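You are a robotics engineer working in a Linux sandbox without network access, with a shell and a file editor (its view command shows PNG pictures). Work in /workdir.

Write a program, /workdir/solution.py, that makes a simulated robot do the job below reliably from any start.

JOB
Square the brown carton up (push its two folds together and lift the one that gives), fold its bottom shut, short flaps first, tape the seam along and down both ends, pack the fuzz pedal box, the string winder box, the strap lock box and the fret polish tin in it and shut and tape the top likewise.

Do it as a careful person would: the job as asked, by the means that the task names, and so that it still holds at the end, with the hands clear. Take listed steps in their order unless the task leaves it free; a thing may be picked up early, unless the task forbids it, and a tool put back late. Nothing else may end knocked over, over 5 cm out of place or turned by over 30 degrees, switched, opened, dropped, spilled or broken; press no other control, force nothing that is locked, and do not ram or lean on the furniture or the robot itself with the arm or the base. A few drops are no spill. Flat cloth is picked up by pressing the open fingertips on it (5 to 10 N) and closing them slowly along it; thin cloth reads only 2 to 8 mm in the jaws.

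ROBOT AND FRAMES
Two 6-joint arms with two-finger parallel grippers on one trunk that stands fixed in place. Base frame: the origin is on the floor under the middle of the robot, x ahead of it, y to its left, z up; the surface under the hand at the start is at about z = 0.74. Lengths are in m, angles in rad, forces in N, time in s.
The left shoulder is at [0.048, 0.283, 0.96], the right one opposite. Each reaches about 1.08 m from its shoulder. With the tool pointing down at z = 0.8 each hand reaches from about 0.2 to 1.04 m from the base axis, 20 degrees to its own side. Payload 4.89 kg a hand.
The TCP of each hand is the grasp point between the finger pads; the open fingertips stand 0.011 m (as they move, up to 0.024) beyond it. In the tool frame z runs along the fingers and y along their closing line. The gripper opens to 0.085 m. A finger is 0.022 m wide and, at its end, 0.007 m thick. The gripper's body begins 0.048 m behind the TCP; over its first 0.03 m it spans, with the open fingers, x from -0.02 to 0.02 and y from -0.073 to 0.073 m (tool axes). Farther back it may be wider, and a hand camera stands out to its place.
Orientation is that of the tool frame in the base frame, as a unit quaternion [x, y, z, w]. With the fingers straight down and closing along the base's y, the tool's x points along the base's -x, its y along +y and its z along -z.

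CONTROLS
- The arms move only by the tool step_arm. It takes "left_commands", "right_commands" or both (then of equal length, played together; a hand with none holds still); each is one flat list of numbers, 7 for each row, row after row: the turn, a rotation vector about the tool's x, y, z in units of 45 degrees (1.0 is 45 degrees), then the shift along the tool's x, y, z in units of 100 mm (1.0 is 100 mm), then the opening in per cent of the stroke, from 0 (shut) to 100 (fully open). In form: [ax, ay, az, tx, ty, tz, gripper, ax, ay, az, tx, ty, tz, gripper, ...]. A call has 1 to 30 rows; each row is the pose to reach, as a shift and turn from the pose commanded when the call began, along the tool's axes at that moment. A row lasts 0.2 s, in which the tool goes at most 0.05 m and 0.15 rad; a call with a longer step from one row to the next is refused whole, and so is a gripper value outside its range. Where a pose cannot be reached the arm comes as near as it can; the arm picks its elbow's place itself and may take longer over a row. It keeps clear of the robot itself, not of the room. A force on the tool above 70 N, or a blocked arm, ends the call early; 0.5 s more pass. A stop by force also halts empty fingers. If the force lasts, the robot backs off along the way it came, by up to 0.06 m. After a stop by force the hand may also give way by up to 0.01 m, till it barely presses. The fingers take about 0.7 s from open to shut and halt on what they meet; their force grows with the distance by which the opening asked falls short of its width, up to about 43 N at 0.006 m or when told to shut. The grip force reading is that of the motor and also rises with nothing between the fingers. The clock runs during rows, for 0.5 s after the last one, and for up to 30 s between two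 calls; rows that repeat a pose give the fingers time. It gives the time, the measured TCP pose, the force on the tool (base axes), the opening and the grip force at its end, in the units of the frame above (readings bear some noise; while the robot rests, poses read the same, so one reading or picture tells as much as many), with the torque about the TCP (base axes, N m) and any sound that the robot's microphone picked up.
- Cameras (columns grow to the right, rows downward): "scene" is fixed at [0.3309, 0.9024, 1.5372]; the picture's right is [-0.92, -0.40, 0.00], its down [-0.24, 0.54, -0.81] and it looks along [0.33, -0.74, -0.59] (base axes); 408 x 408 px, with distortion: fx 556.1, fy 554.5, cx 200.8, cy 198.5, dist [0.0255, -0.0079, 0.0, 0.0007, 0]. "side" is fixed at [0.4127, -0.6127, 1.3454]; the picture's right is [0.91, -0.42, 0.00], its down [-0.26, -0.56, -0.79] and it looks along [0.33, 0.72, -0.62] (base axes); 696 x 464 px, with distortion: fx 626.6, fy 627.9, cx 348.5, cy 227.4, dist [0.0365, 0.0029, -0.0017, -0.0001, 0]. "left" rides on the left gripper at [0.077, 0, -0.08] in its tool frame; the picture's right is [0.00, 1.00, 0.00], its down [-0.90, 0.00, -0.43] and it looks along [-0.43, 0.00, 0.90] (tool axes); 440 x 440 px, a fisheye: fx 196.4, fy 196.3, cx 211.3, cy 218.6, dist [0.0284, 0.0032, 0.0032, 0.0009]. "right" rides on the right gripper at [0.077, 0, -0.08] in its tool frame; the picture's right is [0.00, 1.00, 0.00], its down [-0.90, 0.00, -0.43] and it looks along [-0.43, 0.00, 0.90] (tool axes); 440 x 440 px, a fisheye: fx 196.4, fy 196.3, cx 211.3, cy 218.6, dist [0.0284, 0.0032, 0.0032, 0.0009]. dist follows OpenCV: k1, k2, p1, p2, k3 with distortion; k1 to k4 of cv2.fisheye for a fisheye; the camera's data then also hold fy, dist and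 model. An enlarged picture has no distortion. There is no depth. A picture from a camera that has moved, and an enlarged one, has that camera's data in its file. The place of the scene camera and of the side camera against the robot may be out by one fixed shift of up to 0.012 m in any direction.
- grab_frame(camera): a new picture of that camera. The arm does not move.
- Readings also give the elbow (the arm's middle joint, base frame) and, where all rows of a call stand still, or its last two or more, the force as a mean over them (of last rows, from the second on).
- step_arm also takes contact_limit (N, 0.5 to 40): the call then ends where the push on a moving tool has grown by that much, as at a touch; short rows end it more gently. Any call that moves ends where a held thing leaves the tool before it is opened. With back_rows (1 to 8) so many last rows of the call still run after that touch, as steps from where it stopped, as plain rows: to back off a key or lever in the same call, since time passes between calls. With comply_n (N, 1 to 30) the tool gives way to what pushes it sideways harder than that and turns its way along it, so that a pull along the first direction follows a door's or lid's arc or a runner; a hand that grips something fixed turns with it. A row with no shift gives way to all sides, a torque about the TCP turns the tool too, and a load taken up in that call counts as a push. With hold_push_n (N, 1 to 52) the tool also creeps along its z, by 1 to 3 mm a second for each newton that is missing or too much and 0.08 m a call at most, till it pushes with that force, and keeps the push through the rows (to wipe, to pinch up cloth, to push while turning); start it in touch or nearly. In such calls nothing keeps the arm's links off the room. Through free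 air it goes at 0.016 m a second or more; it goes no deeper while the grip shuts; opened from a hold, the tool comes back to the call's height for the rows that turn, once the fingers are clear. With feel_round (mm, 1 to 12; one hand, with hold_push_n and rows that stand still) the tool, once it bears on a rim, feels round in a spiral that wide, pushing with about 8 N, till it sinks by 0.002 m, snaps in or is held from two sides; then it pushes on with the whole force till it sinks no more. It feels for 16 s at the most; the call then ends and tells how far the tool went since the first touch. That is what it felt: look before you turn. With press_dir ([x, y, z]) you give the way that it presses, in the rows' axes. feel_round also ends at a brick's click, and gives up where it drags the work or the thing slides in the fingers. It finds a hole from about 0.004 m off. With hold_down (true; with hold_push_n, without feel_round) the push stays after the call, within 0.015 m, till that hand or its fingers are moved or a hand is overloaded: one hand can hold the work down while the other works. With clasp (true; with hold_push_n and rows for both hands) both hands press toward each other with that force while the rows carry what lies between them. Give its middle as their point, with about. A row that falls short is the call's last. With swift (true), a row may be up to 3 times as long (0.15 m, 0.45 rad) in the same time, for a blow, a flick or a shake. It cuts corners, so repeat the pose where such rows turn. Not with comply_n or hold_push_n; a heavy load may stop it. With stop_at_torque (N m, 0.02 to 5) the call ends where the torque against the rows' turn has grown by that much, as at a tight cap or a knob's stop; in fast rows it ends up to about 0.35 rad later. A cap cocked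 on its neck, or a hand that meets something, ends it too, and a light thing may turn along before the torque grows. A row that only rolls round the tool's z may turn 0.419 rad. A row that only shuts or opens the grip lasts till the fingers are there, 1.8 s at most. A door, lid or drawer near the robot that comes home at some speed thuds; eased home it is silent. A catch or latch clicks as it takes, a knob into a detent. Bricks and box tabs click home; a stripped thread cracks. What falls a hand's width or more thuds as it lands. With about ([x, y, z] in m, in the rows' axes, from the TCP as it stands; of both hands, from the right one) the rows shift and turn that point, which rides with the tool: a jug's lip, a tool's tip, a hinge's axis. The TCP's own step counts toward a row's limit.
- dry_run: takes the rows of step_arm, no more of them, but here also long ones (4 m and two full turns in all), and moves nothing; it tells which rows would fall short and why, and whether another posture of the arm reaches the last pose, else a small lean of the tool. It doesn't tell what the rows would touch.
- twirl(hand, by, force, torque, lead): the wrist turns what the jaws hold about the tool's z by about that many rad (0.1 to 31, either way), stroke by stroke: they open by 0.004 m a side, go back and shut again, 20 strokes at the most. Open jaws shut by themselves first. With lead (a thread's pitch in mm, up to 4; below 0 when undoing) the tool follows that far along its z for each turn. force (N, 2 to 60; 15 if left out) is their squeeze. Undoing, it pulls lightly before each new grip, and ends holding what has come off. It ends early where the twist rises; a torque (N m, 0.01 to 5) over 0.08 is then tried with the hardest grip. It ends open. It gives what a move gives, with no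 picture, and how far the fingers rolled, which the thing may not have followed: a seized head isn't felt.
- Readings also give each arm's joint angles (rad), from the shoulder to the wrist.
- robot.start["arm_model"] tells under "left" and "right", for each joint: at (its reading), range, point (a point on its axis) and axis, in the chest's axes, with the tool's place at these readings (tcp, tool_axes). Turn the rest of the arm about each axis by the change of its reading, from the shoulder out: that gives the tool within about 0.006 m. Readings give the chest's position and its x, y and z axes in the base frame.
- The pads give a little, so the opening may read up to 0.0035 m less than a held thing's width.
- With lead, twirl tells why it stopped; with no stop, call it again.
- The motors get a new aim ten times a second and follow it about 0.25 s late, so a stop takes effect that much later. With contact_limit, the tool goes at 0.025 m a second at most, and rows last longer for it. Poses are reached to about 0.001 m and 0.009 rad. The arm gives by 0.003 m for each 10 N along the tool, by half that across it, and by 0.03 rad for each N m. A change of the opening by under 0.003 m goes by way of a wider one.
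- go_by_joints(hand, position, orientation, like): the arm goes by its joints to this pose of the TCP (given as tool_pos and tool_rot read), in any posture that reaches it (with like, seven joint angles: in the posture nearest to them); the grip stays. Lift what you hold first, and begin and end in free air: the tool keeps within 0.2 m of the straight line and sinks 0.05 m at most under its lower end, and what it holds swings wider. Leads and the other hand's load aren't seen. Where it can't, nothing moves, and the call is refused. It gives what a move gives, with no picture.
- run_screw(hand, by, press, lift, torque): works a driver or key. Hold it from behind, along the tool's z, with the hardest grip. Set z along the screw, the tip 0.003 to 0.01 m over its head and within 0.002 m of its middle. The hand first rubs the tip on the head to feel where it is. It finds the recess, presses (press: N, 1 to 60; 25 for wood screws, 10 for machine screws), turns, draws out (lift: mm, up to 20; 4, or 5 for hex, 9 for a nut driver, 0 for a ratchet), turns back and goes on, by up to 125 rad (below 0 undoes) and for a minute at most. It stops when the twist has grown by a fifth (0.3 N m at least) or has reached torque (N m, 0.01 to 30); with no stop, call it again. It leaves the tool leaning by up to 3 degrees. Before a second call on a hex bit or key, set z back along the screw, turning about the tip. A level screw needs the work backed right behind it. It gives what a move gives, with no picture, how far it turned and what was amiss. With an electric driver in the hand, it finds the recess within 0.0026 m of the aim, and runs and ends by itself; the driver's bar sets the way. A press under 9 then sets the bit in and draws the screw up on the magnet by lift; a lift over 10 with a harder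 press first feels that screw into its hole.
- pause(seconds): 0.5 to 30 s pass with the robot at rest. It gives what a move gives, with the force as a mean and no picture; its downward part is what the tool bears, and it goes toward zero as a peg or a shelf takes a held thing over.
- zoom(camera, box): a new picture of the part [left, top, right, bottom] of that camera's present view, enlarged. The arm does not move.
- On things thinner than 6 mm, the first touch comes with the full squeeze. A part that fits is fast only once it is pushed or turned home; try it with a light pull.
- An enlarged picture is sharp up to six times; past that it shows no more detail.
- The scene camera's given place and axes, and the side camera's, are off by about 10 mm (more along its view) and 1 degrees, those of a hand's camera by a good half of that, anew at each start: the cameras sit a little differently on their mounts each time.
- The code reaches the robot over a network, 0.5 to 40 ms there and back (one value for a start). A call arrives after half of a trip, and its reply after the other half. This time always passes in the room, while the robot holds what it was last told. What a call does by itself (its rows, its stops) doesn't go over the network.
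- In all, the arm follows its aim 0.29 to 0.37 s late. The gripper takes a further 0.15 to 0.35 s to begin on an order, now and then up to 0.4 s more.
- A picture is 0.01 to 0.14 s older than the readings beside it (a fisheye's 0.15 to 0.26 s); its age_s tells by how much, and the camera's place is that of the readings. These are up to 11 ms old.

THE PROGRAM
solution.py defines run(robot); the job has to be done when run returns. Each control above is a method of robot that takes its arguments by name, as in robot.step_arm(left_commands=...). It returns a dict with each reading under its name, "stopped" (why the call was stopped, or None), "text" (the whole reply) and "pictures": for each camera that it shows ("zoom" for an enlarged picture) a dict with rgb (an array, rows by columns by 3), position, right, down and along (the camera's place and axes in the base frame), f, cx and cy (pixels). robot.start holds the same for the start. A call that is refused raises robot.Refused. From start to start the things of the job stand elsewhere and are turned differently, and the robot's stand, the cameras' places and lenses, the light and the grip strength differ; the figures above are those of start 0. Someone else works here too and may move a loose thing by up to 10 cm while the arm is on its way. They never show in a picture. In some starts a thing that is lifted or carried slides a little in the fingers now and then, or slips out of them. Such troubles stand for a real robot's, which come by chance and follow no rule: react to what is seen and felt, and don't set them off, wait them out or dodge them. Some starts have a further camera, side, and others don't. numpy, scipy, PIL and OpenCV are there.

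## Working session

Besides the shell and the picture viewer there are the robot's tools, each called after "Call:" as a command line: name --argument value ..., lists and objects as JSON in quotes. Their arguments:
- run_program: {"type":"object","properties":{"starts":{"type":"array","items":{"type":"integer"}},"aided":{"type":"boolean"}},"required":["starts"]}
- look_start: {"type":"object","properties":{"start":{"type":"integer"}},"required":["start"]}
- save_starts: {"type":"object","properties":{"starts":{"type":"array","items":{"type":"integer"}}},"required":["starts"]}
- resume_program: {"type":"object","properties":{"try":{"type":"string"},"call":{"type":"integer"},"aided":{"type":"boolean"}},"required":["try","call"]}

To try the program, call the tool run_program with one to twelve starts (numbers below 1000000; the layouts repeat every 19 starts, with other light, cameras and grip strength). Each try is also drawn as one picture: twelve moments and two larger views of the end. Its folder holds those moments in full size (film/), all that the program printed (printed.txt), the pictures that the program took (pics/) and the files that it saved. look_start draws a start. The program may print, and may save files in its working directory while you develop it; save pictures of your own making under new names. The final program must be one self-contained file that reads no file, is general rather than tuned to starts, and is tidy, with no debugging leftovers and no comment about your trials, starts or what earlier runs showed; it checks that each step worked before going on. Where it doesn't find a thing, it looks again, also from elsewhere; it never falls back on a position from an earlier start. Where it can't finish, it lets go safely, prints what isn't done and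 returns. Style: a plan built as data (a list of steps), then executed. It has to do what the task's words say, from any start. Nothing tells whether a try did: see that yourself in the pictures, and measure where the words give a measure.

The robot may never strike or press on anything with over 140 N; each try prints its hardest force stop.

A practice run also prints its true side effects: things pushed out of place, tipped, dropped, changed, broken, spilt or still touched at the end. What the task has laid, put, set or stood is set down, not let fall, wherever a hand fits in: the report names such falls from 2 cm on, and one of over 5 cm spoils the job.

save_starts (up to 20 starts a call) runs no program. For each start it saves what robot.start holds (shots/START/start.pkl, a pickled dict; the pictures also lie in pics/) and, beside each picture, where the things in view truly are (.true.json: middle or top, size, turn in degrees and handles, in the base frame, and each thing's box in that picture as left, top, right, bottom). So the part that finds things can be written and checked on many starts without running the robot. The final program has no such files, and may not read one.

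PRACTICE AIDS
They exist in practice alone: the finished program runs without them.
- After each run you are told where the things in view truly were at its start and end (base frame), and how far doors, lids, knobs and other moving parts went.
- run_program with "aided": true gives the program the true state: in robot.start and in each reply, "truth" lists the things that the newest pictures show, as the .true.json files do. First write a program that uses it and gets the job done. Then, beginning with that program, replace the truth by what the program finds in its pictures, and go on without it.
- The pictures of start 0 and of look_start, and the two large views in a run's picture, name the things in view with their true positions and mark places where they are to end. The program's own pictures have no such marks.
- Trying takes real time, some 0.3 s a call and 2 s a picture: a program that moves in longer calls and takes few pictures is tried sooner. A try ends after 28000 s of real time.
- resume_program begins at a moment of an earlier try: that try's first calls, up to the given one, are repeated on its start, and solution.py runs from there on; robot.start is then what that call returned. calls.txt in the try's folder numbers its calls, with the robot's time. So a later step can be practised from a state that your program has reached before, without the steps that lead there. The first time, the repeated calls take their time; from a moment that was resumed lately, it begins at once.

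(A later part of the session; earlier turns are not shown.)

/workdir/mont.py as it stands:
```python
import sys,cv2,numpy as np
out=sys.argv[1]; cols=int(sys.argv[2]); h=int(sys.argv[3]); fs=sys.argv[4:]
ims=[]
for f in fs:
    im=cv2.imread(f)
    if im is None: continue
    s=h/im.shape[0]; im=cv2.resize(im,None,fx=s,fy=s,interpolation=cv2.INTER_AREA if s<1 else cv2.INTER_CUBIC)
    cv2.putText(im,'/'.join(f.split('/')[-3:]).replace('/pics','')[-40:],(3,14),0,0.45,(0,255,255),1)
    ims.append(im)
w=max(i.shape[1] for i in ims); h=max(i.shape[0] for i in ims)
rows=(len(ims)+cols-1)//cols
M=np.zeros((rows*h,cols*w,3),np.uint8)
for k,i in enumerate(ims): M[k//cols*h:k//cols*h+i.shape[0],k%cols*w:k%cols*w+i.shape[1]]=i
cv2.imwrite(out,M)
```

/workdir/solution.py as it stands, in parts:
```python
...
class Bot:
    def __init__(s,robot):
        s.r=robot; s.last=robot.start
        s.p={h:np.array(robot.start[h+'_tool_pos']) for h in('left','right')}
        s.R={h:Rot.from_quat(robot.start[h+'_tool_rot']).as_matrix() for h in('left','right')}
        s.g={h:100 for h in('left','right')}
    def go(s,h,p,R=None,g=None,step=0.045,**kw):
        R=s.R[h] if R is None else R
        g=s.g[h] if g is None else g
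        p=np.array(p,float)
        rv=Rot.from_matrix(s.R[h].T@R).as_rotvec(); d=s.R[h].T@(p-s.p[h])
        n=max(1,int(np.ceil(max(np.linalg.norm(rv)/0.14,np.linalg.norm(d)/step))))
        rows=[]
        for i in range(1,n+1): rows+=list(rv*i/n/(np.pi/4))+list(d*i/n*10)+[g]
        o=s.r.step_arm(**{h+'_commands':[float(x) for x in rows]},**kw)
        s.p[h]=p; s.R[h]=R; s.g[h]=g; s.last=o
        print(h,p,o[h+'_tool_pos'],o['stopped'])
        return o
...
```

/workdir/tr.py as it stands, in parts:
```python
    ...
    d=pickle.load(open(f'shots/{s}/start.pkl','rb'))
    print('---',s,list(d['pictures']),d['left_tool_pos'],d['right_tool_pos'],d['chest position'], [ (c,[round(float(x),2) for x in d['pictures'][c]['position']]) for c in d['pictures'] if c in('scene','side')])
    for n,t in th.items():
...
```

View /workdir/v/a.png

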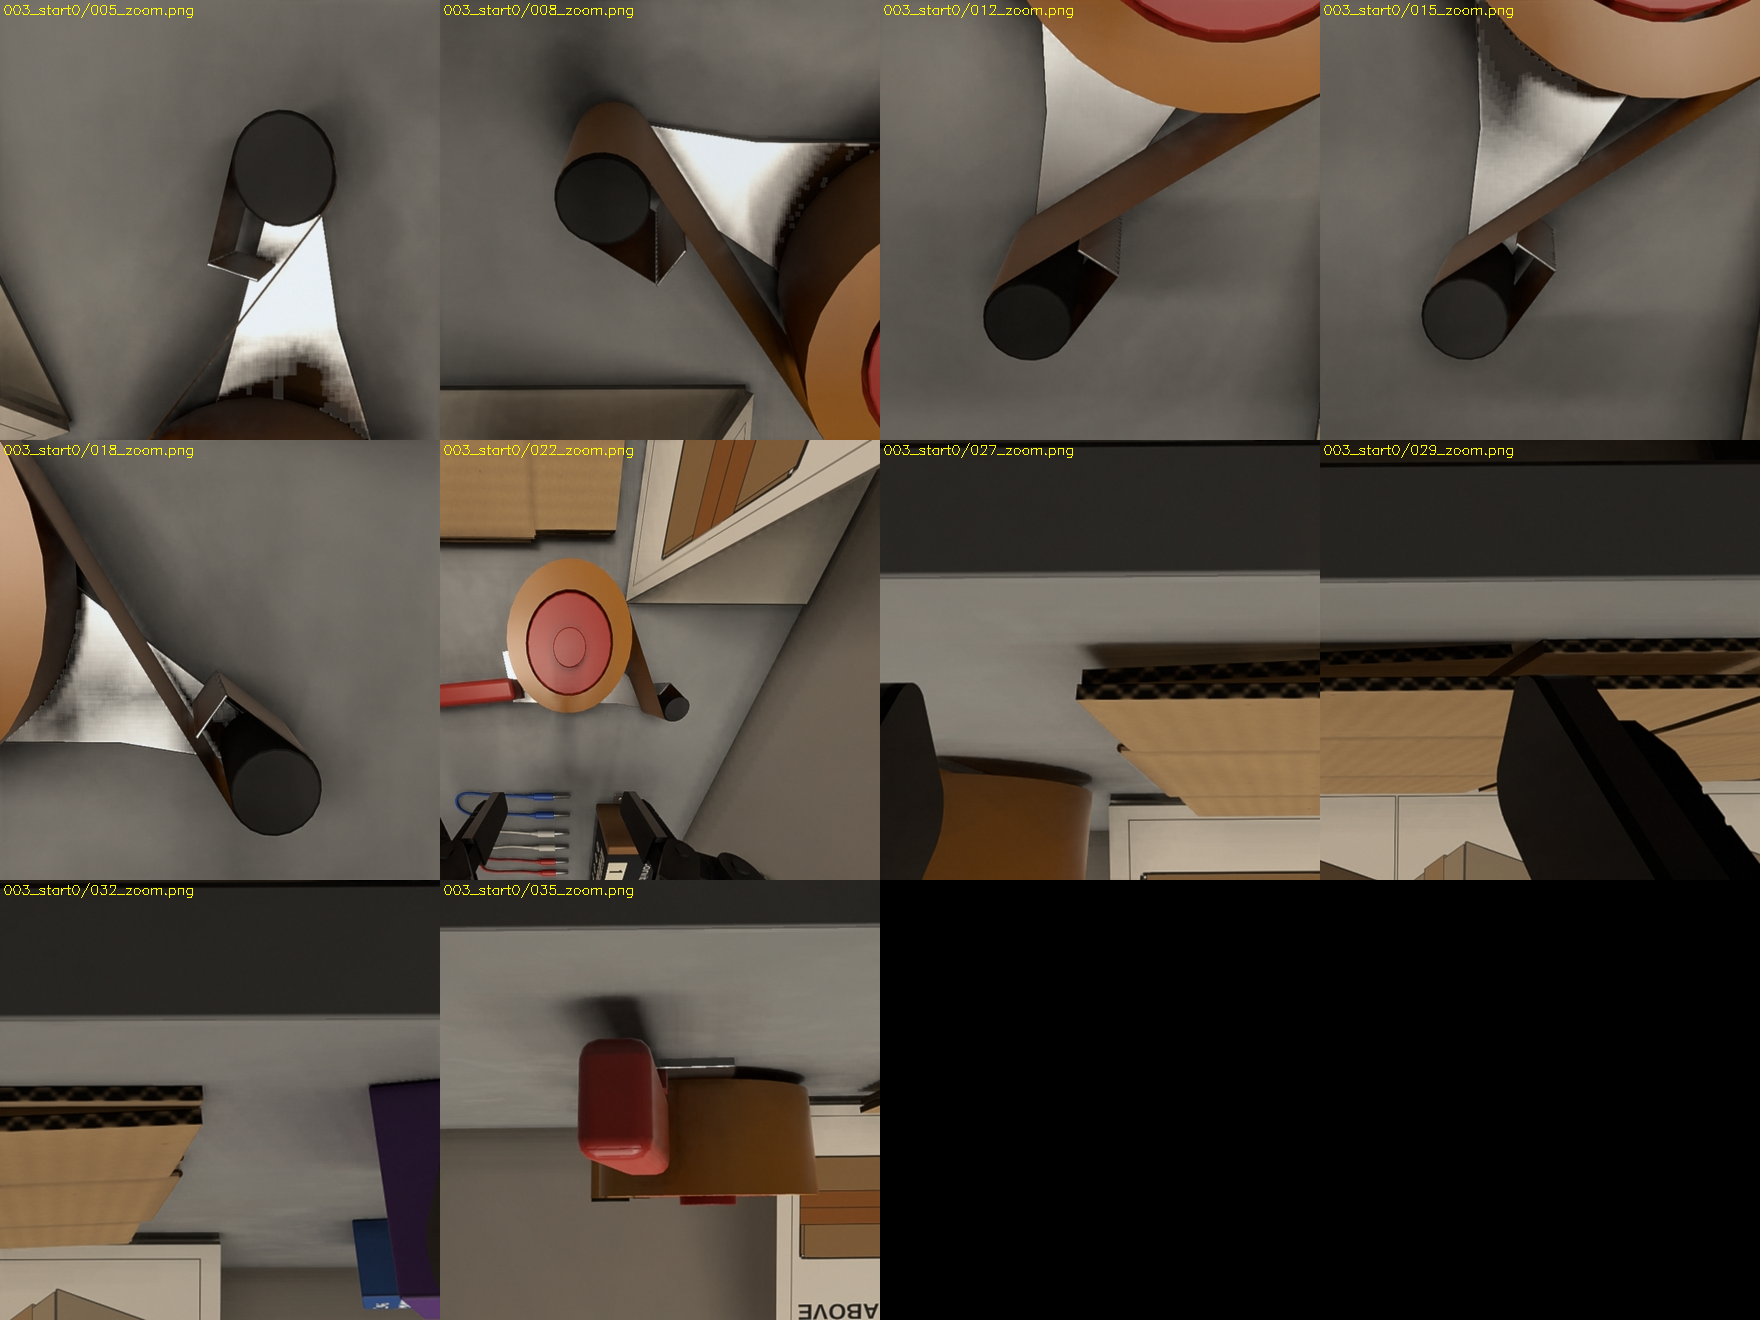

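```bash
cd /workdir; cat > cam.py <<'E'
import json,numpy as np,cv2
def load(f):
    c=json.load(open(f.replace('.png','.json')))
    for k in('position','right','down','along'): c[k]=np.array(c[k],float)
    c['bgr']=cv2.imread(f); c['rgb']=c['bgr'][...,::-1].copy()
    return c
def proj(c,P):
    d=np.asarray(P,float)-c['position']; x,y,z=d@c['right'],d@c['down'],d@c['along']
    if c.get('model')=='fisheye':
        r=np.hypot(x,y)+1e-12; t=np.arctan2(r,z); k=c['dist']
        td=t*(1+k[0]*t**2+k[1]*t**4+k[2]*t**6+k[3]*t**8)
        return np.stack([c['cx']+c['f']*td*x/r,c['cy']+c['fy']*td*y/r],-1)
    z=np.maximum(z,1e-6); x=x/z;y=y/z
    if c.get('model')=='radial':
        k=c['dist']; r2=x*x+y*y; s=1+k[0]*r2+k[1]*r2*r2
        x,y=x*s+2*k[2]*x*y+k[3]*(r2+2*x*x),y*s+k[2]*(r2+2*y*y)+2*k[3]*x*y
    return np.stack([c['cx']+c['f']*x,c['cy']+c.get('fy',c['f'])*y],-1)
def ray(c,u,v):
    x=(u-c['cx'])/c['f']; y=(v-c['cy'])/c.get('fy',c['f'])
    if c.get('model')=='fisheye':
        td=np.hypot(x,y); t=td;k=c['dist']
        for _ in range(10): t=td/(1+k[0]*t**2+k[1]*t**4+k[2]*t**6+k[3]*t**8)
        d=np.sin(t)*(x*c['right']+y*c['down'])/td+np.cos(t)*c['along']
    else: d=x*c['right']+y*c['down']+c['along']
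    return d/np.linalg.norm(d)
def onz(c,u,v,z):
    d=ray(c,u,v); return c['position']+d*(z-c['position'][2])/d[2]
def tri(obs):
    A=np.zeros((3,3));b=np.zeros(3)
    for c,u,v in obs:
        d=ray(c,u,v);M=np.eye(3)-np.outer(d,d);A+=M;b+=M@c['position']
    return np.linalg.solve(A,b)
E
cat > m1.py <<'E'
from cam import *
np.set_printoptions(precision=4,suppress=True)
L=lambda n:load(f'runs/003_start0/pics/{n:03d}_zoom.png')
c5,c8,c12,c15,c18,c22=map(L,(5,8,12,15,18,22))
a=np.radians(5);G=np.array([[np.cos(a),np.sin(a),0],[-np.sin(a),np.cos(a),0],[0,0,1]])
g=lambda P:G@(P-np.array([0.717,-0.398,0.769]))
r=tri([(c5,284,167),(c8,163,198),(c12,147,322),(c15,145,318),(c18,276,348)]);print('roller',r,g(r))
bl=tri([(c5,209,264),(c8,216,283),(c12,237,277),(c15,235,270),(c18,227,257)]);print('blade tip',bl,g(bl),g(bl)-g(r))
b2=tri([(c5,258,281),(c12,199,251),(c15,197,245),(c18,197,296)]);print('blade root',b2,g(b2)-g(r))
for u,v in[(234,167),(334,167),(284,111),(284,225),(322,215),(240,320)]: print(g(onz(c5,u,v,r[2]))-g(r))
c=load('runs/002_start0/pics/018_zoom.png');s=440/520
for n,(u,v,z) in dict(hub=(300,346,.798),rl=(205,346,.794),rr=(396,346,.794),rt=(300,250,.794),rb=(300,441,.794),redl=(237,346,.795),h0=(225,30,.785),h1=(244,249,.785),hl=(216,140,.780),hr=(251,140,.783),pl=(304,221,.745),pl2=(223,227,.745)).items():
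    print(n,g(onz(c,u*s,v*s,z)))
c2=load('runs/002_start0/pics/002_right.png');c3=load('runs/002_start0/pics/005_right.png')
for n,p,q in[('card bl',(166,239),(117,91)),('card br',(381,238),(401,93)),('card tl',(165,398),(151,256))]:
    print(n,tri([(c2,p[0]*s,p[1]*s),(c3,q[0]*s,q[1]*s)]),onz(c2,p[0]*s,p[1]*s,.742))
c=load('runs/002_start0/pics/014_zoom.png');print('edge',onz(c,100*s,130*s,.74),onz(c,480*s,129*s,.74))
print('wall',onz(c3,250*s,143*s,.74),onz(c3,60*s,153*s,.74))
for u,v in[(356,158),(517,158),(353,215),(353,300),(358,359)]: print(onz(c,u*s,v*s,.752))
E
python3 m1.py
```

```text
roller [ 0.9549 -0.411   0.8011] [ 0.2359 -0.0337  0.0321]
blade tip [ 0.941  -0.3865  0.8019] [ 0.2241 -0.0081  0.0329] [-0.0118  0.0256  0.0008]
blade root [ 0.9337 -0.3964  0.8022] [-0.0199  0.0164  0.001 ]
[0.0047 0.0105 0.    ]
[-0.0041 -0.0111  0.    ]
[ 0.0105 -0.0049  0.    ]
[-0.011   0.0048  0.    ]
[-0.0125 -0.0045  0.    ]
[-0.027   0.0244  0.    ]
hub [0.1338 0.0265 0.029 ]
rl [ 0.1298 -0.028   0.025 ]
rr [0.1394 0.0821 0.025 ]
rt [0.0792 0.0317 0.025 ]
rb [0.189  0.0219 0.025 ]
redl [ 0.1312 -0.0095  0.026 ]
h0 [-0.058 -0.001  0.016]
h1 [ 0.0755 -0.0011  0.016 ]
hl [ 0.0068 -0.0127  0.011 ]
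hr [0.0096 0.0089 0.014 ]
pl [ 0.0583  0.0404 -0.024 ]
pl2 [ 0.0576 -0.0162 -0.024 ]
card bl [ 0.8955 -0.3054  0.756 ] [ 0.9122 -0.3127  0.742 ]
card br [0.9197 0.1238 0.7304] [0.9065 0.1171 0.742 ]
card tl [ 1.0621 -0.3173  1.0145] [ 7.1718 -2.4753  0.742 ]
edge [ 0.6011 -0.5901  0.74  ] [ 0.5999 -0.102   0.74  ]
wall [ 1.2144 -0.1197  0.74  ] [ 1.1143 -0.6309  0.74  ]
[ 0.6422 -0.266   0.752 ]
[ 0.6423 -0.0672  0.752 ]
[ 0.7127 -0.27    0.752 ]
[ 0.8171 -0.2705  0.752 ]
[ 0.8891 -0.2647  0.752 ]
```

```bash
cd /workdir; cat > ortho.py <<'E'
from cam import *
import sys
def ortho(c,x0,x1,y0,y1,z,res):
    xs=np.arange(x1,x0,-res);ys=np.arange(y1,y0,-res)
    X,Y=np.meshgrid(xs,ys,indexing='ij');P=np.stack([X,Y,np.full_like(X,z)],-1)
    uv=proj(c,P).astype(np.float32)
    return cv2.remap(c['bgr'],uv[...,0],uv[...,1],cv2.INTER_LINEAR)
if __name__=='__main__':
    ims=[]
    for s in range(19):
        a=ortho(load(f'shots/{s}/pics/000_right.png'),.5,1.1,-.7,.4,.745,.0028)
        b=ortho(load(f'shots/{s}/pics/000_left.png'),.5,1.1,-.7,.4,.745,.0028)
        a[:,:130]=b[:,:130]
        for x in np.arange(.5,1.1,.1): cv2.line(a,(0,int((1.1-x)/.0028)),(10,int((1.1-x)/.0028)),(0,255,0))
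        cv2.putText(a,str(s),(15,200),0,.6,(0,255,255),2);ims.append(a)
    ims.append(ims[0]*0)
    cv2.imwrite('v/a.png',np.vstack([np.hstack(ims[i:i+4]) for i in range(0,20,4)]))
E
python3 ortho.py
```

```text
(no output)
```

View /workdir/v/a.png

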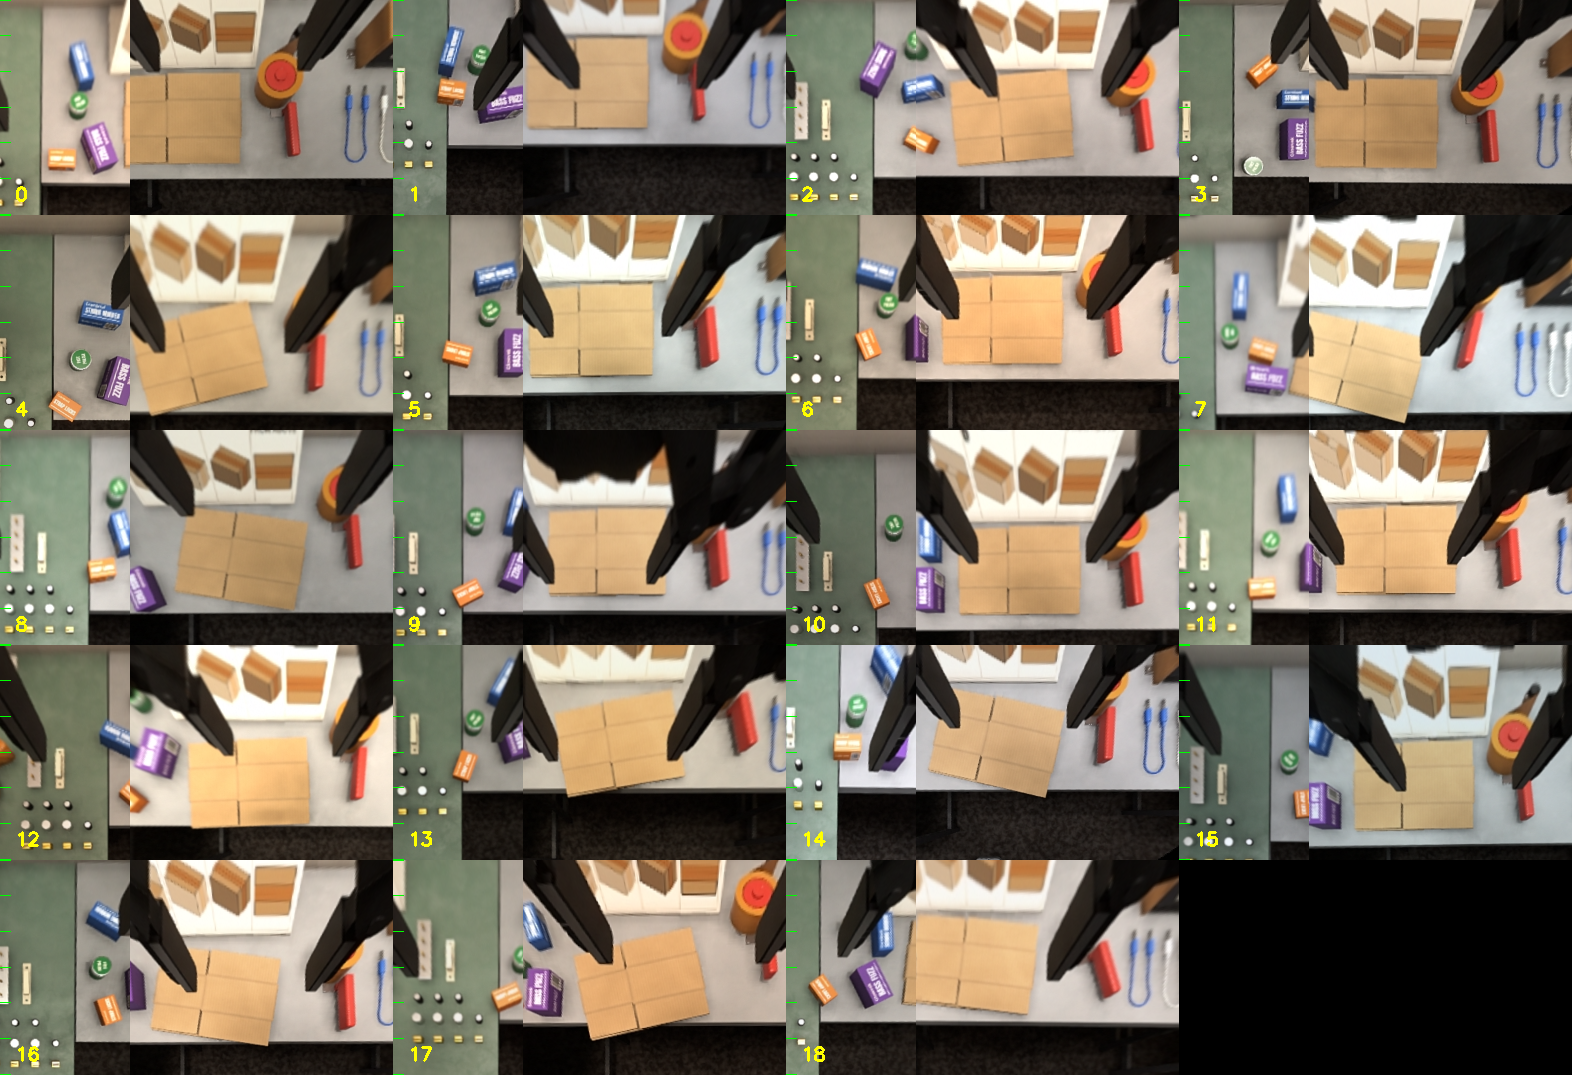

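```bash
cd /workdir; mkdir -p dev; cat > dev/core.py <<'E'
import numpy as np, cv2, json
from scipy.spatial.transform import Rotation as Rot
np.set_printoptions(precision=4,suppress=True,linewidth=200)
HANDS=('left','right')
X,Y,Z=np.eye(3)
rad=np.radians
def unit(v):
    v=np.asarray(v,float); return v/np.linalg.norm(v)
def pose(p,R=None):
    T=np.eye(4); T[:3,3]=p
    if R is not None: T[:3,:3]=R
    return T
def frame(z,y):
    z=unit(z); y=np.asarray(y,float); y=unit(y-z*(y@z))
    return np.column_stack([np.cross(y,z),y,z])
def rot(axis,deg): return Rot.from_rotvec(unit(axis)*rad(deg)).as_matrix()
def about(p,axis,deg):
    R=rot(axis,deg); p=np.asarray(p,float); return pose(p-R@p,R)
def shift(*v): return pose(np.array(v,float).ravel())
def at(T,p): return np.asarray(p,float)@T[:3,:3].T+T[:3,3]
def inv(T): return np.linalg.inv(T)
def blend(A,B,s):
    rv=Rot.from_matrix(A[:3,:3].T@B[:3,:3]).as_rotvec()
    return pose(A[:3,3]*(1-s)+B[:3,3]*s,A[:3,:3]@Rot.from_rotvec(rv*s).as_matrix())
def apart(A,B):
    return np.linalg.norm(A[:3,3]-B[:3,3]),Rot.from_matrix(A[:3,:3].T@B[:3,:3]).magnitude()
def tool(point,R,local=(0,0,0)):
    return pose(np.asarray(point,float)-R@np.asarray(local,float),R)
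def tip(g):
    return float(np.interp(g,[0,20,40,60,80,100],[.024,.0237,.0225,.020,.0163,.011]))
DOWN=frame(-Z,Y)
class Bot:
    def __init__(s,robot,grips=None):
        s.r=robot; s.o=robot.start; s.n=0
        s.T={h:s.measured(h) for h in HANDS}
        s.g={h:min(100,round(s.o[h+'_finger_gap']/.085*100)) for h in HANDS}
        if grips: s.g.update(grips)
        s.verbose=True
    def measured(s,h): return pose(s.o[h+'_tool_pos'],Rot.from_quat(s.o[h+'_tool_rot']).as_matrix())
    def force(s,h): return np.array(s.o[h+'_ft_force'])
    def torque(s,h): return np.array(s.o[h+'_ft_torque'])
    def gap(s,h): return s.o[h+'_finger_gap']
    def play(s,rows,tag='',**kw):
        n=len(next(iter(rows.values())))
        for i in range(0,n,30):
            args={}
            for h,rs in rows.items():
                B=inv(s.T[h]); flat=[]
                for T,g in rs[i:i+30]:
                    D=B@T
                    flat+=list(Rot.from_matrix(D[:3,:3]).as_rotvec()/(np.pi/4))+list(D[:3,3]*10)+[g]
                args[h+'_commands']=[float(v) for v in flat]
            s.o=s.r.step_arm(**args,**kw); s.n+=1
            msg=''
            for h,rs in rows.items():
                s.T[h],s.g[h]=rs[i:i+30][-1]
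                d,a=apart(s.T[h],s.measured(h))
                msg+=f" {h[0]}:{s.measured(h)[:3,3]} e{d*1000:.1f}/{np.degrees(a):.1f} F{s.force(h)} M{s.torque(h)} g{s.gap(h)*1000:.1f}"
            if s.verbose: print(f"[{s.n}] {tag} t{s.o['time']}",msg,s.o['stopped'] or '')
            for ln in s.o['text'].split('\n'):
                if ln.split(':')[0].replace('left_','').replace('right_','') not in('time','tool_pos','tool_rot','ft_force','ft_torque','finger_gap','gripper_force','joint angles','elbow','chest position','chest axes') and 'joints allow' not in ln and s.verbose: print('    >>',ln[:400])
            if s.o['stopped'] or 'hold_push_n' in kw or 'short' in s.o['text']:
                for h in rows: s.T[h]=s.measured(h)
                if s.o['stopped']: return False
        return True
    def move(s,tag='',left=None,right=None,gl=None,gr=None,v=0.04,w=0.13,dwell=0,**kw):
        goals={}
        for h,t,g in(('left',left,gl),('right',right,gr)):
            if t is None and g is None: continue
            if t is None: t=[s.T[h]]
            if isinstance(t,np.ndarray): t=[t]
            goals[h]=([s.T[h]]+list(t),s.g[h] if g is None else g)
        m=max(len(t) for t,_ in goals.values())
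        rows={h:[] for h in goals}
        for k in range(1,m):
            seg={h:(t[min(k-1,len(t)-1)],t[min(k,len(t)-1)]) for h,(t,_) in goals.items()}
            n=max(1,max(int(np.ceil(max(apart(*q)[0]/v,apart(*q)[1]/w)-1e-6)) for q in seg.values()))
            for h in goals: rows[h]+=[(blend(*seg[h],(i+1)/n),goals[h][1]) for i in range(n)]
        for h in rows: rows[h]+=[rows[h][-1]]*dwell
        return s.play(rows,tag,**kw)
    def pic(s,cam):
        s.n+=1; o=s.r.grab_frame(camera=cam); s.truth=o.get('truth'); return o['pictures'][cam]
    def zoomat(s,cam,P,half):
        c=s.r.start['pictures'].get(cam) if cam in('scene','side') else None
        if c is None: c=s.pic(cam)
        u,v=proj(c,P); H,W=c['rgb'].shape[:2]
        u=min(max(u,half),W-half); v=min(max(v,half),H-half); s.n+=1
        o=s.r.zoom(camera=cam,box=[int(u-half),int(v-half),int(u+half),int(v+half)]); s.truth=o.get('truth')
        return o['pictures']['zoom']
    def tell(s,cam='scene',keys=('carton','gun')):
        s.pic(cam); out=[]
        for t in s.truth or []:
            if any(k in t['name'] for k in keys):
                n=t['name'].replace('brown carton','C')
                out.append(f"{n}={t['now']}" if 'now' in t else f"{n}@{t.get('centre',t.get('top'))},y{t.get('yaw')},t{t.get('tilt')}")
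        print('   TRUTH','; '.join(out))
def proj(c,P):
    d=np.asarray(P,float)-c['position']; x,y,z=d@c['right'],d@c['down'],d@c['along']
    if c.get('model')=='fisheye':
        r=np.hypot(x,y)+1e-12; t=np.arctan2(r,z); k=c['dist']
        td=t*(1+k[0]*t**2+k[1]*t**4+k[2]*t**6+k[3]*t**8)
        return np.stack([c['cx']+c['f']*td*x/r,c['cy']+c['fy']*td*y/r],-1)
    z=np.maximum(z,1e-6)
    return np.stack([c['cx']+c['f']*x/z,c['cy']+c.get('fy',c['f'])*y/z],-1)
E
cat > mk <<'E'
#!/bin/bash
cd /workdir; cat dev/core.py "$@" > solution.py; python3 -m py_compile solution.py
E
chmod +x mk
cat > show <<'E'
#!/bin/bash
# show PATTERN [cols] [height] [run]
cd /workdir; d=${4:-$(ls -d runs/* | tail -1)}; python3 mont.py v/a.png ${2:-4} ${3:-400} $(ls $d/pics/*.png | grep -v '/000_' | grep -E "$1"); echo $d
E
chmod +x show
cat > dev/e1.py <<'E'
def run(robot):
    b=Bot(robot)
    C=pose([0.763,-0.03,0.74])
    # left: fingers shut, closing line along y, leaning outward
    RL=frame([0,-np.sin(rad(40)),-np.cos(rad(40))],Y)
    def L(y,z): return C@tool([0,y,z],RL,[0,0.007,tip(0)])
    def R(y,z,a,g=100):
        Rr=frame([0,np.sin(rad(a)),-np.cos(rad(a))],Y)
        return C@tool([0,y,z],Rr,[0,-0.0425*g/100,tip(g)])
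    b.move('over',left=L(0.125,0.1),right=R(-0.252,0.12,25),gl=0)
    b.move('down',left=L(0.125,0.002),right=R(-0.252,0.0045,25),v=0.02)
    b.zoomat('side',[0.76,-0.1,0.78],200)
    b.move('in',left=L(0.112,0.002),right=R(-0.236,0.0045,25),v=0.004)
    b.tell('side')
    def arc(a,lean,r=0.135): return R(-0.1-r*np.cos(rad(a)),0.003+r*np.sin(rad(a)),lean)
    b.move('lift',right=[arc(a,25+a*0.25) for a in(5,10,20,30)],v=0.01)
    b.tell('side')
    b.move('lift',right=[arc(a,25+a*0.25,0.125) for a in(40,50,60)],v=0.01)
    b.tell('side')
    b.move('back',right=[arc(a,25+a*0.25,0.125) for a in(50,40,30,20)],v=0.01)
    b.tell('side')
    b.move('lift',right=[arc(a,25+a*0.25,0.115) for a in(30,40,50,60,70,80,90)],v=0.015)
    b.tell('side')
    b.move('back',right=[arc(a,25+a*0.25,0.115) for a in(80,70,60,50,40,30)],v=0.015)
    b.tell('side')
    robot.pause(seconds=10)
    b.tell('side')
    b.move('lift',right=[arc(a,25+a*0.25,0.115) for a in(40,50,60,70,80,90,100,110)],v=0.015)
    b.tell('side')
    b.move('back',right=[arc(a,25+a*0.25,0.115) for a in(100,90,80,70,60,50,40,30)],v=0.015)
    b.tell('side')
E
./mk dev/e1.py
```

```text
(no output)
```

Call:
run_program --starts '[0]' --aided true

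```text
start 0: the program ran to its end; ended at 39 s after 21 calls; force stops 0; side effects: none; picture: runs/004_start0/film.png
truly, at the start (base frame, m): brown carton middle [0.763, -0.03, 0.742], turned -90.0 degrees; fuzz pedal box middle [0.68, 0.146, 0.761], turned -159.0 degrees; brown carton inside top [0.718, -0.03, 0.813], turned -90.0 degrees; string winder box middle [0.904, 0.191, 0.755], turned -164.0 degrees; strap lock box middle [0.656, 0.241, 0.753], turned -92.0 degrees; fret polish tin middle [0.8, 0.198, 0.755], turned -60.0 degrees; bridge saddle middle [0.54, 0.355, 0.749], turned -90.0 degrees; brown carton back bottom flap middle [0.677, -0.17, 0.751], turned to 0.0 degrees (shut 90.0, open 0.0); bass knob middle [0.596, 0.355, 0.749], turned -90.0 degrees; brown carton right bottom flap middle [0.681, -0.2, 0.744], turned to -0.0 degrees (shut 90.0, open 0.0); brown carton back wall middle [0.763, -0.17, 0.751], turned to 178.0 degrees (shut 90.0, open 0.0); brown carton right wall middle [0.763, -0.2, 0.744], turned to 2.0 degrees (shut 90.0, open 0.0); bridge saddle middle [0.54, 0.41, 0.749], turned -90.0 degrees; bridge thumb nut middle [0.596, 0.41, 0.75], turned -90.0 degrees; bass knob middle [0.652, 0.41, 0.749], turned -90.0 degrees; red tape gun middle [0.809, -0.373, 0.769], turned 5.0 degrees
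truly, at the end (base frame, m): fuzz pedal box middle [0.68, 0.146, 0.761], turned -159.0 degrees; brown carton inside top [0.719, -0.025, 0.813], turned -90.0 degrees; string winder box middle [0.904, 0.191, 0.755], turned -164.0 degrees; strap lock box middle [0.656, 0.241, 0.753], turned -92.0 degrees; fret polish tin middle [0.8, 0.198, 0.755], turned -60.0 degrees; brown carton back wall middle [0.763, -0.165, 0.751], turned to 178.0 degrees (shut 90.0, open 0.0); brown carton left wall middle [0.764, 0.005, 0.748], turned to 2.0 degrees (shut 90.0, open 0.0); brown carton left bottom flap middle [0.681, 0.005, 0.748], turned to 0.0 degrees (shut 90.0, open 0.0); brown carton left top flap middle [0.846, 0.004, 0.748], turned to 0.0 degrees (shut 90.0, open 0.0); brown carton right bottom flap middle [0.681, -0.195, 0.744], turned to -0.0 degrees (shut 90.0, open 0.0); brown carton back top flap middle [0.85, -0.166, 0.751], turned to 0.0 degrees (shut 90.0, open 0.0); brown carton back bottom flap middle [0.677, -0.165, 0.751], turned to 0.0 degrees (shut 90.0, open 0.0); brown carton front bottom flap middle [0.677, -0.025, 0.742], turned to 0.0 degrees (shut 90.0, open 0.0); red tape gun middle [0.809, -0.373, 0.769], turned 5.0 degrees; carton leaflet middle [1.0, -0.1, 0.873], turned -90.0 degrees; bass knob middle [0.596, 0.355, 0.749], turned -90.0 degrees
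truly, parts that move: brown carton back bottom flap turns from 90 (shut) to 0 (open) degrees: 0 at the start, 0 to 0 on the way, 0 at the end; brown carton right bottom flap turns from 90 (shut) to 0 (open) degrees: -0 at the start, -0 to -0 on the way, -0 at the end; brown carton back wall turns from 90 (shut) to 0 (open) degrees: 178 at the start, 178 to 178 on the way, 178 at the end; brown carton right wall turns from 90 (shut) to 0 (open) degrees: 2 at the start, 2 to 2 on the way, 2 at the end; brown carton left wall turns from 90 (shut) to 0 (open) degrees: 2 at the start, 2 to 2 on the way, 2 at the end; brown carton right top flap turns from 90 (shut) to 0 (open) degrees: -0 at the start, -0 to -0 on the way, -0 at the end; brown carton left top flap turns from 90 (shut) to 0 (open) degrees: 0 at the start, 0 to 0 on the way, 0 at the end; brown carton left bottom flap turns from 90 (shut) to 0 (open) degrees: 0 at the start, 0 to 0 on the way, 0 at the end
p=0.0; C back bottom flap=0.0; C right bottom flap=-0.0
[10] back t14.1  r:[ 0.7631 -0.2171  0.8164] e1.0/0.2 F[0.5 0.4 0.4] M[0.   0.04 0.  ] g85.3 
   TRUTH C@[0.764, -0.026, 0.742],y-90.0,t0; C inside@[0.719, -0.025, 0.813],y-90.0,tNone; C back wall=178.0; C left wall=2.0; C right bottom flap=-0.0; C back top flap=0.0; C back bottom flap=0.0; C left bottom flap=0.0; C left top flap=0.0; C front bottom flap=0.0; C front top flap=0.0; red tape gun@[0.809, -0.373, 0.769],y5.0,t0
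[12] lift t17.6  r:[ 0.7621 -0.1106  0.8965] e1.5/0.3 F[ 0.8  0.1 -0.2] M[-0.02  0.02  0.02] g85.3 
   TRUTH C@[0.764, -0.026, 0.742],y-90.0,t0; C inside@[0.719, -0.025, 0.813],y-90.0,tNone; C left wall=2.0; C left bottom flap=0.0; C left top flap=0.0; C front bottom flap=0.0; C front top flap=0.0; C back wall=178.0; C right wall=2.0; C back bottom flap=0.0; C back top flap=0.0; C right bottom flap=-0.0
[14] back t20.8  r:[ 0.7631 -0.2005  0.8335] e1.2/0.2 F[ 0.7 -0.9  0.3] M[ 0.03 -0.02  0.  ] g85.3 
   TRUTH C@[0.764, -0.026, 0.742],y-90.0,t0; C inside@[0.719, -0.025, 0.813],y-90.0,tNone; C left wall=2.0; C back wall=178.0; C left bottom flap=0.0; C left top flap=0.0; C right bottom flap=-0.0; C back top flap=0.0; C back bottom flap=0.0; C front bottom flap=0.0; C front top flap=0.0; red tape gun@[0.809, -0.373, 0.769],y5.0,t0
   TRUTH C@[0.764, -0.026, 0.742],y-90.0,t0; C inside@[0.719, -0.025, 0.813],y-90.0,tNone; C left wall=2.0; C back wall=178.0; C left bottom flap=0.0; C left top flap=0.0; C right bottom flap=-0.0; C back bottom flap=0.0; C back top flap=0.0; C front bottom flap=0.0; C front top flap=0.0; red tape gun@[0.809, -0.373, 0.769],y5.0,t0
[17] lift t35.3  r:[ 0.7641 -0.0734  0.892 ] e1.2/0.1 F[ 0.7 -0.5 -0.7] M[ 0.02  0.05 -0.01] g85.3 
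   TRUTH C@[0.764, -0.026, 0.742],y-90.0,t0; C inside@[0.719, -0.025, 0.813],y-90.0,tNone; C left wall=2.0; C left bottom flap=0.0; C left top flap=0.0; C front bottom flap=0.0; C front top flap=0.0; C back wall=178.0; C back top flap=0.0; C back bottom flap=0.0; C right wall=2.0; C right bottom flap=-0.0
[19] back t39.2  r:[ 0.7643 -0.1983  0.8326] e1.9/0.0 F[ 0.2  0.2 -0.4] M[-0.01  0.    0.02] g85.3 
   TRUTH C@[0.764, -0.026, 0.742],y-90.0,t0; C inside@[0.719, -0.025, 0.813],y-90.0,tNone; C back wall=178.0; C left wall=2.0; C left bottom flap=0.0; C left top flap=0.0; C right bottom flap=-0.0; C back top flap=0.0; C back bottom flap=0.0; C front bottom flap=0.0; C front top flap=0.0; red tape gun@[0.809, -0.373, 0.769],y5.0,t0
```

```bash
cd /workdir; d=$(./show . 4 300); cat $d/printed.txt
```

```text
[1] over t2.3  l:[0.764  0.103  0.8641] e2.6/0.4 F[ 0.9 -0.6 -0.4] M[ 0.02 -0.04  0.  ] g0.0 r:[ 0.7624 -0.2484  0.8888] e1.1/0.2 F[ 0.7 -0.8 -0.1] M[-0.01  0.   -0.01] g85.3 
[2] down t4.2  l:[0.7628 0.105  0.7662] e1.3/0.4 F[-0.3 -0.5 -0.7] M[ 0.01 -0.01  0.02] g0.0 r:[ 0.7617 -0.2484  0.7733] e1.6/0.2 F[ 0.3  0.3 -0.1] M[-0.03 -0.01 -0.02] g85.3 
[4] in t5.7  l:[0.7635 0.0918 0.7654] e0.8/0.2 F[-0.3 -1.7  0.2] M[ 0.01 -0.02 -0.02] g0.0 r:[ 0.7619 -0.2323  0.7731] e1.3/0.3 F[ 0.1 -0.2 -0.2] M[-0.02  0.03 -0.01] g85.3 
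   TRUTH C@[0.763, -0.027, 0.742],y-90.0,t0; C inside@[0.719, -0.028, 0.814],y-90.0,tNone; C back wall=178.0; C left wall=2.0; C back bottom flap=0.0; C back top flap=0.0; C left bottom flap=0.0; C left top flap=0.0; C front bottom flap=0.0; C front top flap=-0.0; red tape gun@[0.809, -0.373, 0.769],y5.0,t0; carton leaflet@[1.0, -0.1, 0.873],y-90.0,t0
[6] lift t8.4  r:[ 0.763  -0.2173  0.8427] e0.3/0.1 F[ 0.6  0.3 -0.7] M[ 0.   -0.04 -0.04] g85.3 
   TRUTH C@[0.764, -0.026, 0.742],y-90.0,t0; C inside@[0.719, -0.025, 0.813],y-90.0,tNone; C left wall=2.0; C back wall=178.0; C left bottom flap=0.0; C left top flap=0.0; C right bottom flap=-0.0; C back bottom flap=0.0; C back top flap=0.0; C front bottom flap=0.0; C front top flap=0.0; red tape gun@[0.809, -0.373, 0.769],y5.0,t0
[8] lift t11.0  r:[ 0.7644 -0.1672  0.8876] e1.5/0.1 F[-0.1  0.3 -0.7] M[ 0.02 -0.03  0.04] g85.3 
   TRUTH C@[0.764, -0.026, 0.742],y-90.0,t0; C inside@[0.719, -0.025, 0.813],y-90.0,tNone; C left wall=2.0; C left bottom flap=0.0; C left top flap=0.0; C back wall=178.0; C right wall=2.0; C front bottom flap=0.0; C front top flap=0.0; C back top flap=0.0; C back bottom flap=0.0; C right bottom flap=-0.0
[10] back t14.1  r:[ 0.7631 -0.2171  0.8164] e1.0/0.2 F[0.5 0.4 0.4] M[0.   0.04 0.  ] g85.3 
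   TRUTH C@[0.764, -0.026, 0.742],y-90.0,t0; C inside@[0.719, -0.025, 0.813],y-90.0,tNone; C back wall=178.0; C left wall=2.0; C right bottom flap=-0.0; C back top flap=0.0; C back bottom flap=0.0; C left bottom flap=0.0; C left top flap=0.0; C front bottom flap=0.0; C front top flap=0.0; red tape gun@[0.809, -0.373, 0.769],y5.0,t0
[12] lift t17.6  r:[ 0.7621 -0.1106  0.8965] e1.5/0.3 F[ 0.8  0.1 -0.2] M[-0.02  0.02  0.02] g85.3 
   TRUTH C@[0.764, -0.026, 0.742],y-90.0,t0; C inside@[0.719, -0.025, 0.813],y-90.0,tNone; C left wall=2.0; C left bottom flap=0.0; C left top flap=0.0; C front bottom flap=0.0; C front top flap=0.0; C back wall=178.0; C right wall=2.0; C back bottom flap=0.0; C back top flap=0.0; C right bottom flap=-0.0
[14] back t20.8  r:[ 0.7631 -0.2005  0.8335] e1.2/0.2 F[ 0.7 -0.9  0.3] M[ 0.03 -0.02  0.  ] g85.3 
   TRUTH C@[0.764, -0.026, 0.742],y-90.0,t0; C inside@[0.719, -0.025, 0.813],y-90.0,tNone; C left wall=2.0; C back wall=178.0; C left bottom flap=0.0; C left top flap=0.0; C right bottom flap=-0.0; C back top flap=0.0; C back bottom flap=0.0; C front bottom flap=0.0; C front top flap=0.0; red tape gun@[0.809, -0.373, 0.769],y5.0,t0
   TRUTH C@[0.764, -0.026, 0.742],y-90.0,t0; C inside@[0.719, -0.025, 0.813],y-90.0,tNone; C left wall=2.0; C back wall=178.0; C left bottom flap=0.0; C left top flap=0.0; C right bottom flap=-0.0; C back bottom flap=0.0; C back top flap=0.0; C front bottom flap=0.0; C front top flap=0.0; red tape gun@[0.809, -0.373, 0.769],y5.0,t0
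[17] lift t35.3  r:[ 0.7641 -0.0734  0.892 ] e1.2/0.1 F[ 0.7 -0.5 -0.7] M[ 0.02  0.05 -0.01] g85.3 
   TRUTH C@[0.764, -0.026, 0.742],y-90.0,t0; C inside@[0.719, -0.025, 0.813],y-90.0,tNone; C left wall=2.0; C left bottom flap=0.0; C left top flap=0.0; C front bottom flap=0.0; C front top flap=0.0; C back wall=178.0; C back top flap=0.0; C back bottom flap=0.0; C right wall=2.0; C right bottom flap=-0.0
[19] back t39.2  r:[ 0.7643 -0.1983  0.8326] e1.9/0.0 F[ 0.2  0.2 -0.4] M[-0.01  0.    0.02] g85.3 
   TRUTH C@[0.764, -0.026, 0.742],y-90.0,t0; C inside@[0.719, -0.025, 0.813],y-90.0,tNone; C back wall=178.0; C left wall=2.0; C left bottom flap=0.0; C left top flap=0.0; C right bottom flap=-0.0; C back top flap=0.0; C back bottom flap=0.0; C front bottom flap=0.0; C front top flap=0.0; red tape gun@[0.809, -0.373, 0.769],y5.0,t0
```

View /workdir/v/a.png

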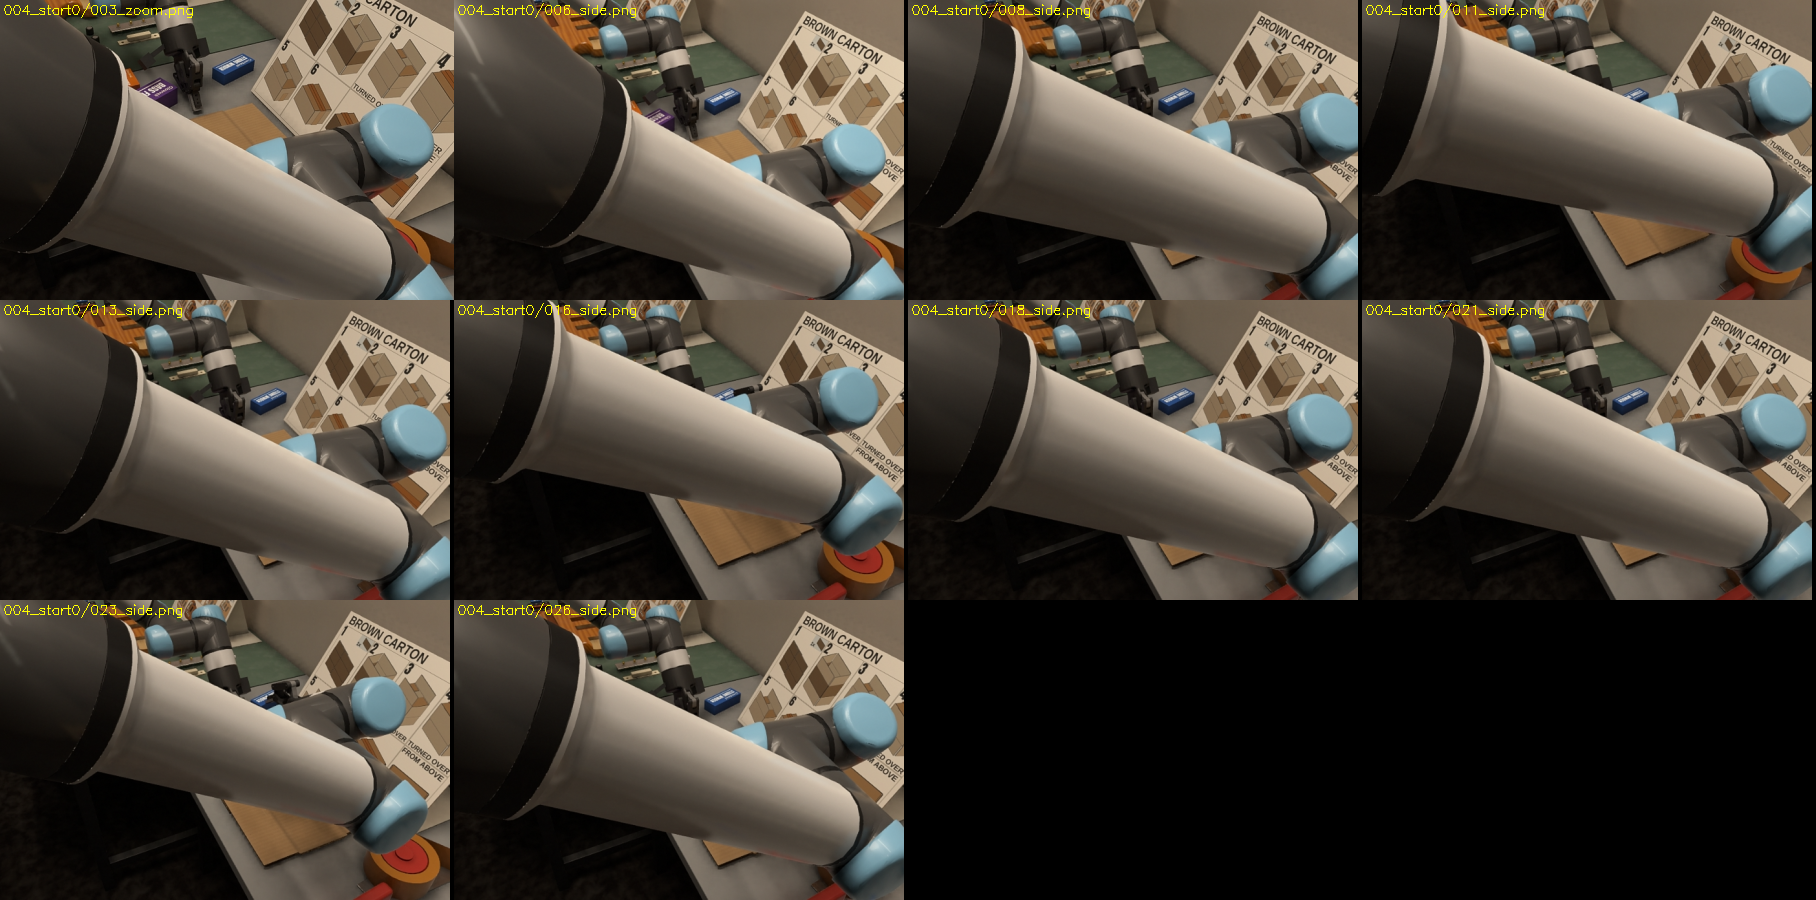

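```bash
cd /workdir; python3 - <<'E'
s=open('dev/core.py').read()
s=s.replace("HANDS=(","import builtins\n_log=open('log.txt','w')\ndef print(*a): builtins.print(*a,file=_log,flush=True)\nHANDS=(",1)
old=s[s.index("    def tell("):s.index("def proj(")]
new='''    def tell(s,cam=None,keys=('carton','gun'),skip=('leaflet','inside')):
        if cam: s.pic(cam); tr=s.truth
        else: tr=s.o.get('truth')
        out=[]
        for t in sorted(tr or [],key=lambda t:t['name']):
            if any(k in t['name'] for k in keys) and not any(k in t['name'] for k in skip):
                n=t['name'].replace('brown carton','C')
                if 'now' in t: out.append(''.join(w[:2] for w in n.split()[1:-1])+('W' if 'wall' in n else '')+f"={t['now']:.0f}")
                else: out.append(f"{n}@{t.get('centre',t.get('top'))},y{t.get('yaw')},t{t.get('tilt')}")
        print('   TRUTH',' '.join(out))
'''
s=s.replace(old,new)
s=s.replace("""{s.measured(h)[:3,3]} e{d*1000:.1f}/{np.degrees(a):.1f} F{s.force(h)} M{s.torque(h)} g{s.gap(h)*1000:.1f}\"""","""{fmt(s.measured(h)[:3,3]*1000,0)} e{d*1000:.1f}/{np.degrees(a):.1f} F{fmt(s.force(h),1)} M{fmt(s.torque(h),2)} g{s.gap(h)*1000:.0f}\"""")
s=s.replace("def unit(v):","def fmt(v,n=3): return '('+','.join(f'{x:.{n}f}' for x in np.ravel(v))+')'\ndef unit(v):")
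open('dev/core.py','w').write(s)
E
cat > dev/e1.py <<'E'
def run(robot):
    b=Bot(robot)
    C=pose([0.763,-0.03,0.74])
    RL=frame([0,-np.sin(rad(40)),-np.cos(rad(40))],Y)
    def L(y,z): return C@tool([0,y,z],RL,[0,0.007,tip(0)])
    def R(y,z,a,g=100):
        Rr=frame([0,np.sin(rad(a)),-np.cos(rad(a))],Y)
        return C@tool([0,y,z],Rr,[0,-0.0425*g/100,tip(g)])
    b.move('over',left=L(0.125,0.1),right=R(-0.252,0.12,25),gl=0)
    b.move('down',left=L(0.125,0.002),right=R(-0.252,0.0045,25),v=0.02)
    b.move('in',left=L(0.108,0.002),v=0.004)
    b.move('in',right=R(-0.215,0.0045,25),v=0.002,contact_limit=8)
    b.tell('right'); b.pic('left')
    y0=at(inv(C)@b.T['right'],[0,-0.0425,tip(100)])[1]; print('y0',y0)
    def arc(a,lean,r=0.138): return R(y0+0.14-r*np.cos(rad(a)),0.0045+r*np.sin(rad(a)),lean)
    b.move('lift',right=[arc(a,25+a*0.25) for a in(3,6)],v=0.004)
    b.tell('right')
    b.move('lift',right=[arc(a,25+a*0.25,0.135) for a in(10,20,30)],v=0.01)
    b.tell('right')
    b.move('lift',right=[arc(a,25+a*0.25,0.125) for a in(40,50,60)],v=0.01)
    b.tell()
    b.move('back',right=[arc(a,25+a*0.25,0.125) for a in(50,40,30,20)],v=0.01)
    b.tell()
    b.move('lift',right=[arc(a,25+a*0.25,0.115) for a in(30,40,50,60,70,80,90)],v=0.015)
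    b.tell('right')
    b.move('back',right=[arc(a,25+a*0.25,0.115) for a in(80,70,60,50,40,30)],v=0.015)
    b.tell()
    b.o=robot.pause(seconds=10)
    b.tell()
    b.move('lift',right=[arc(a,25+a*0.25,0.115) for a in(40,50,60,70,80,90,100,110)],v=0.015)
    b.tell('right');b.pic('left')
    b.move('back',right=[arc(a,25+a*0.25,0.115) for a in(100,90,80,70,60,50,40,30)],v=0.015)
    b.tell('right')
E
./mk dev/e1.py
```

```text
(no output)
```

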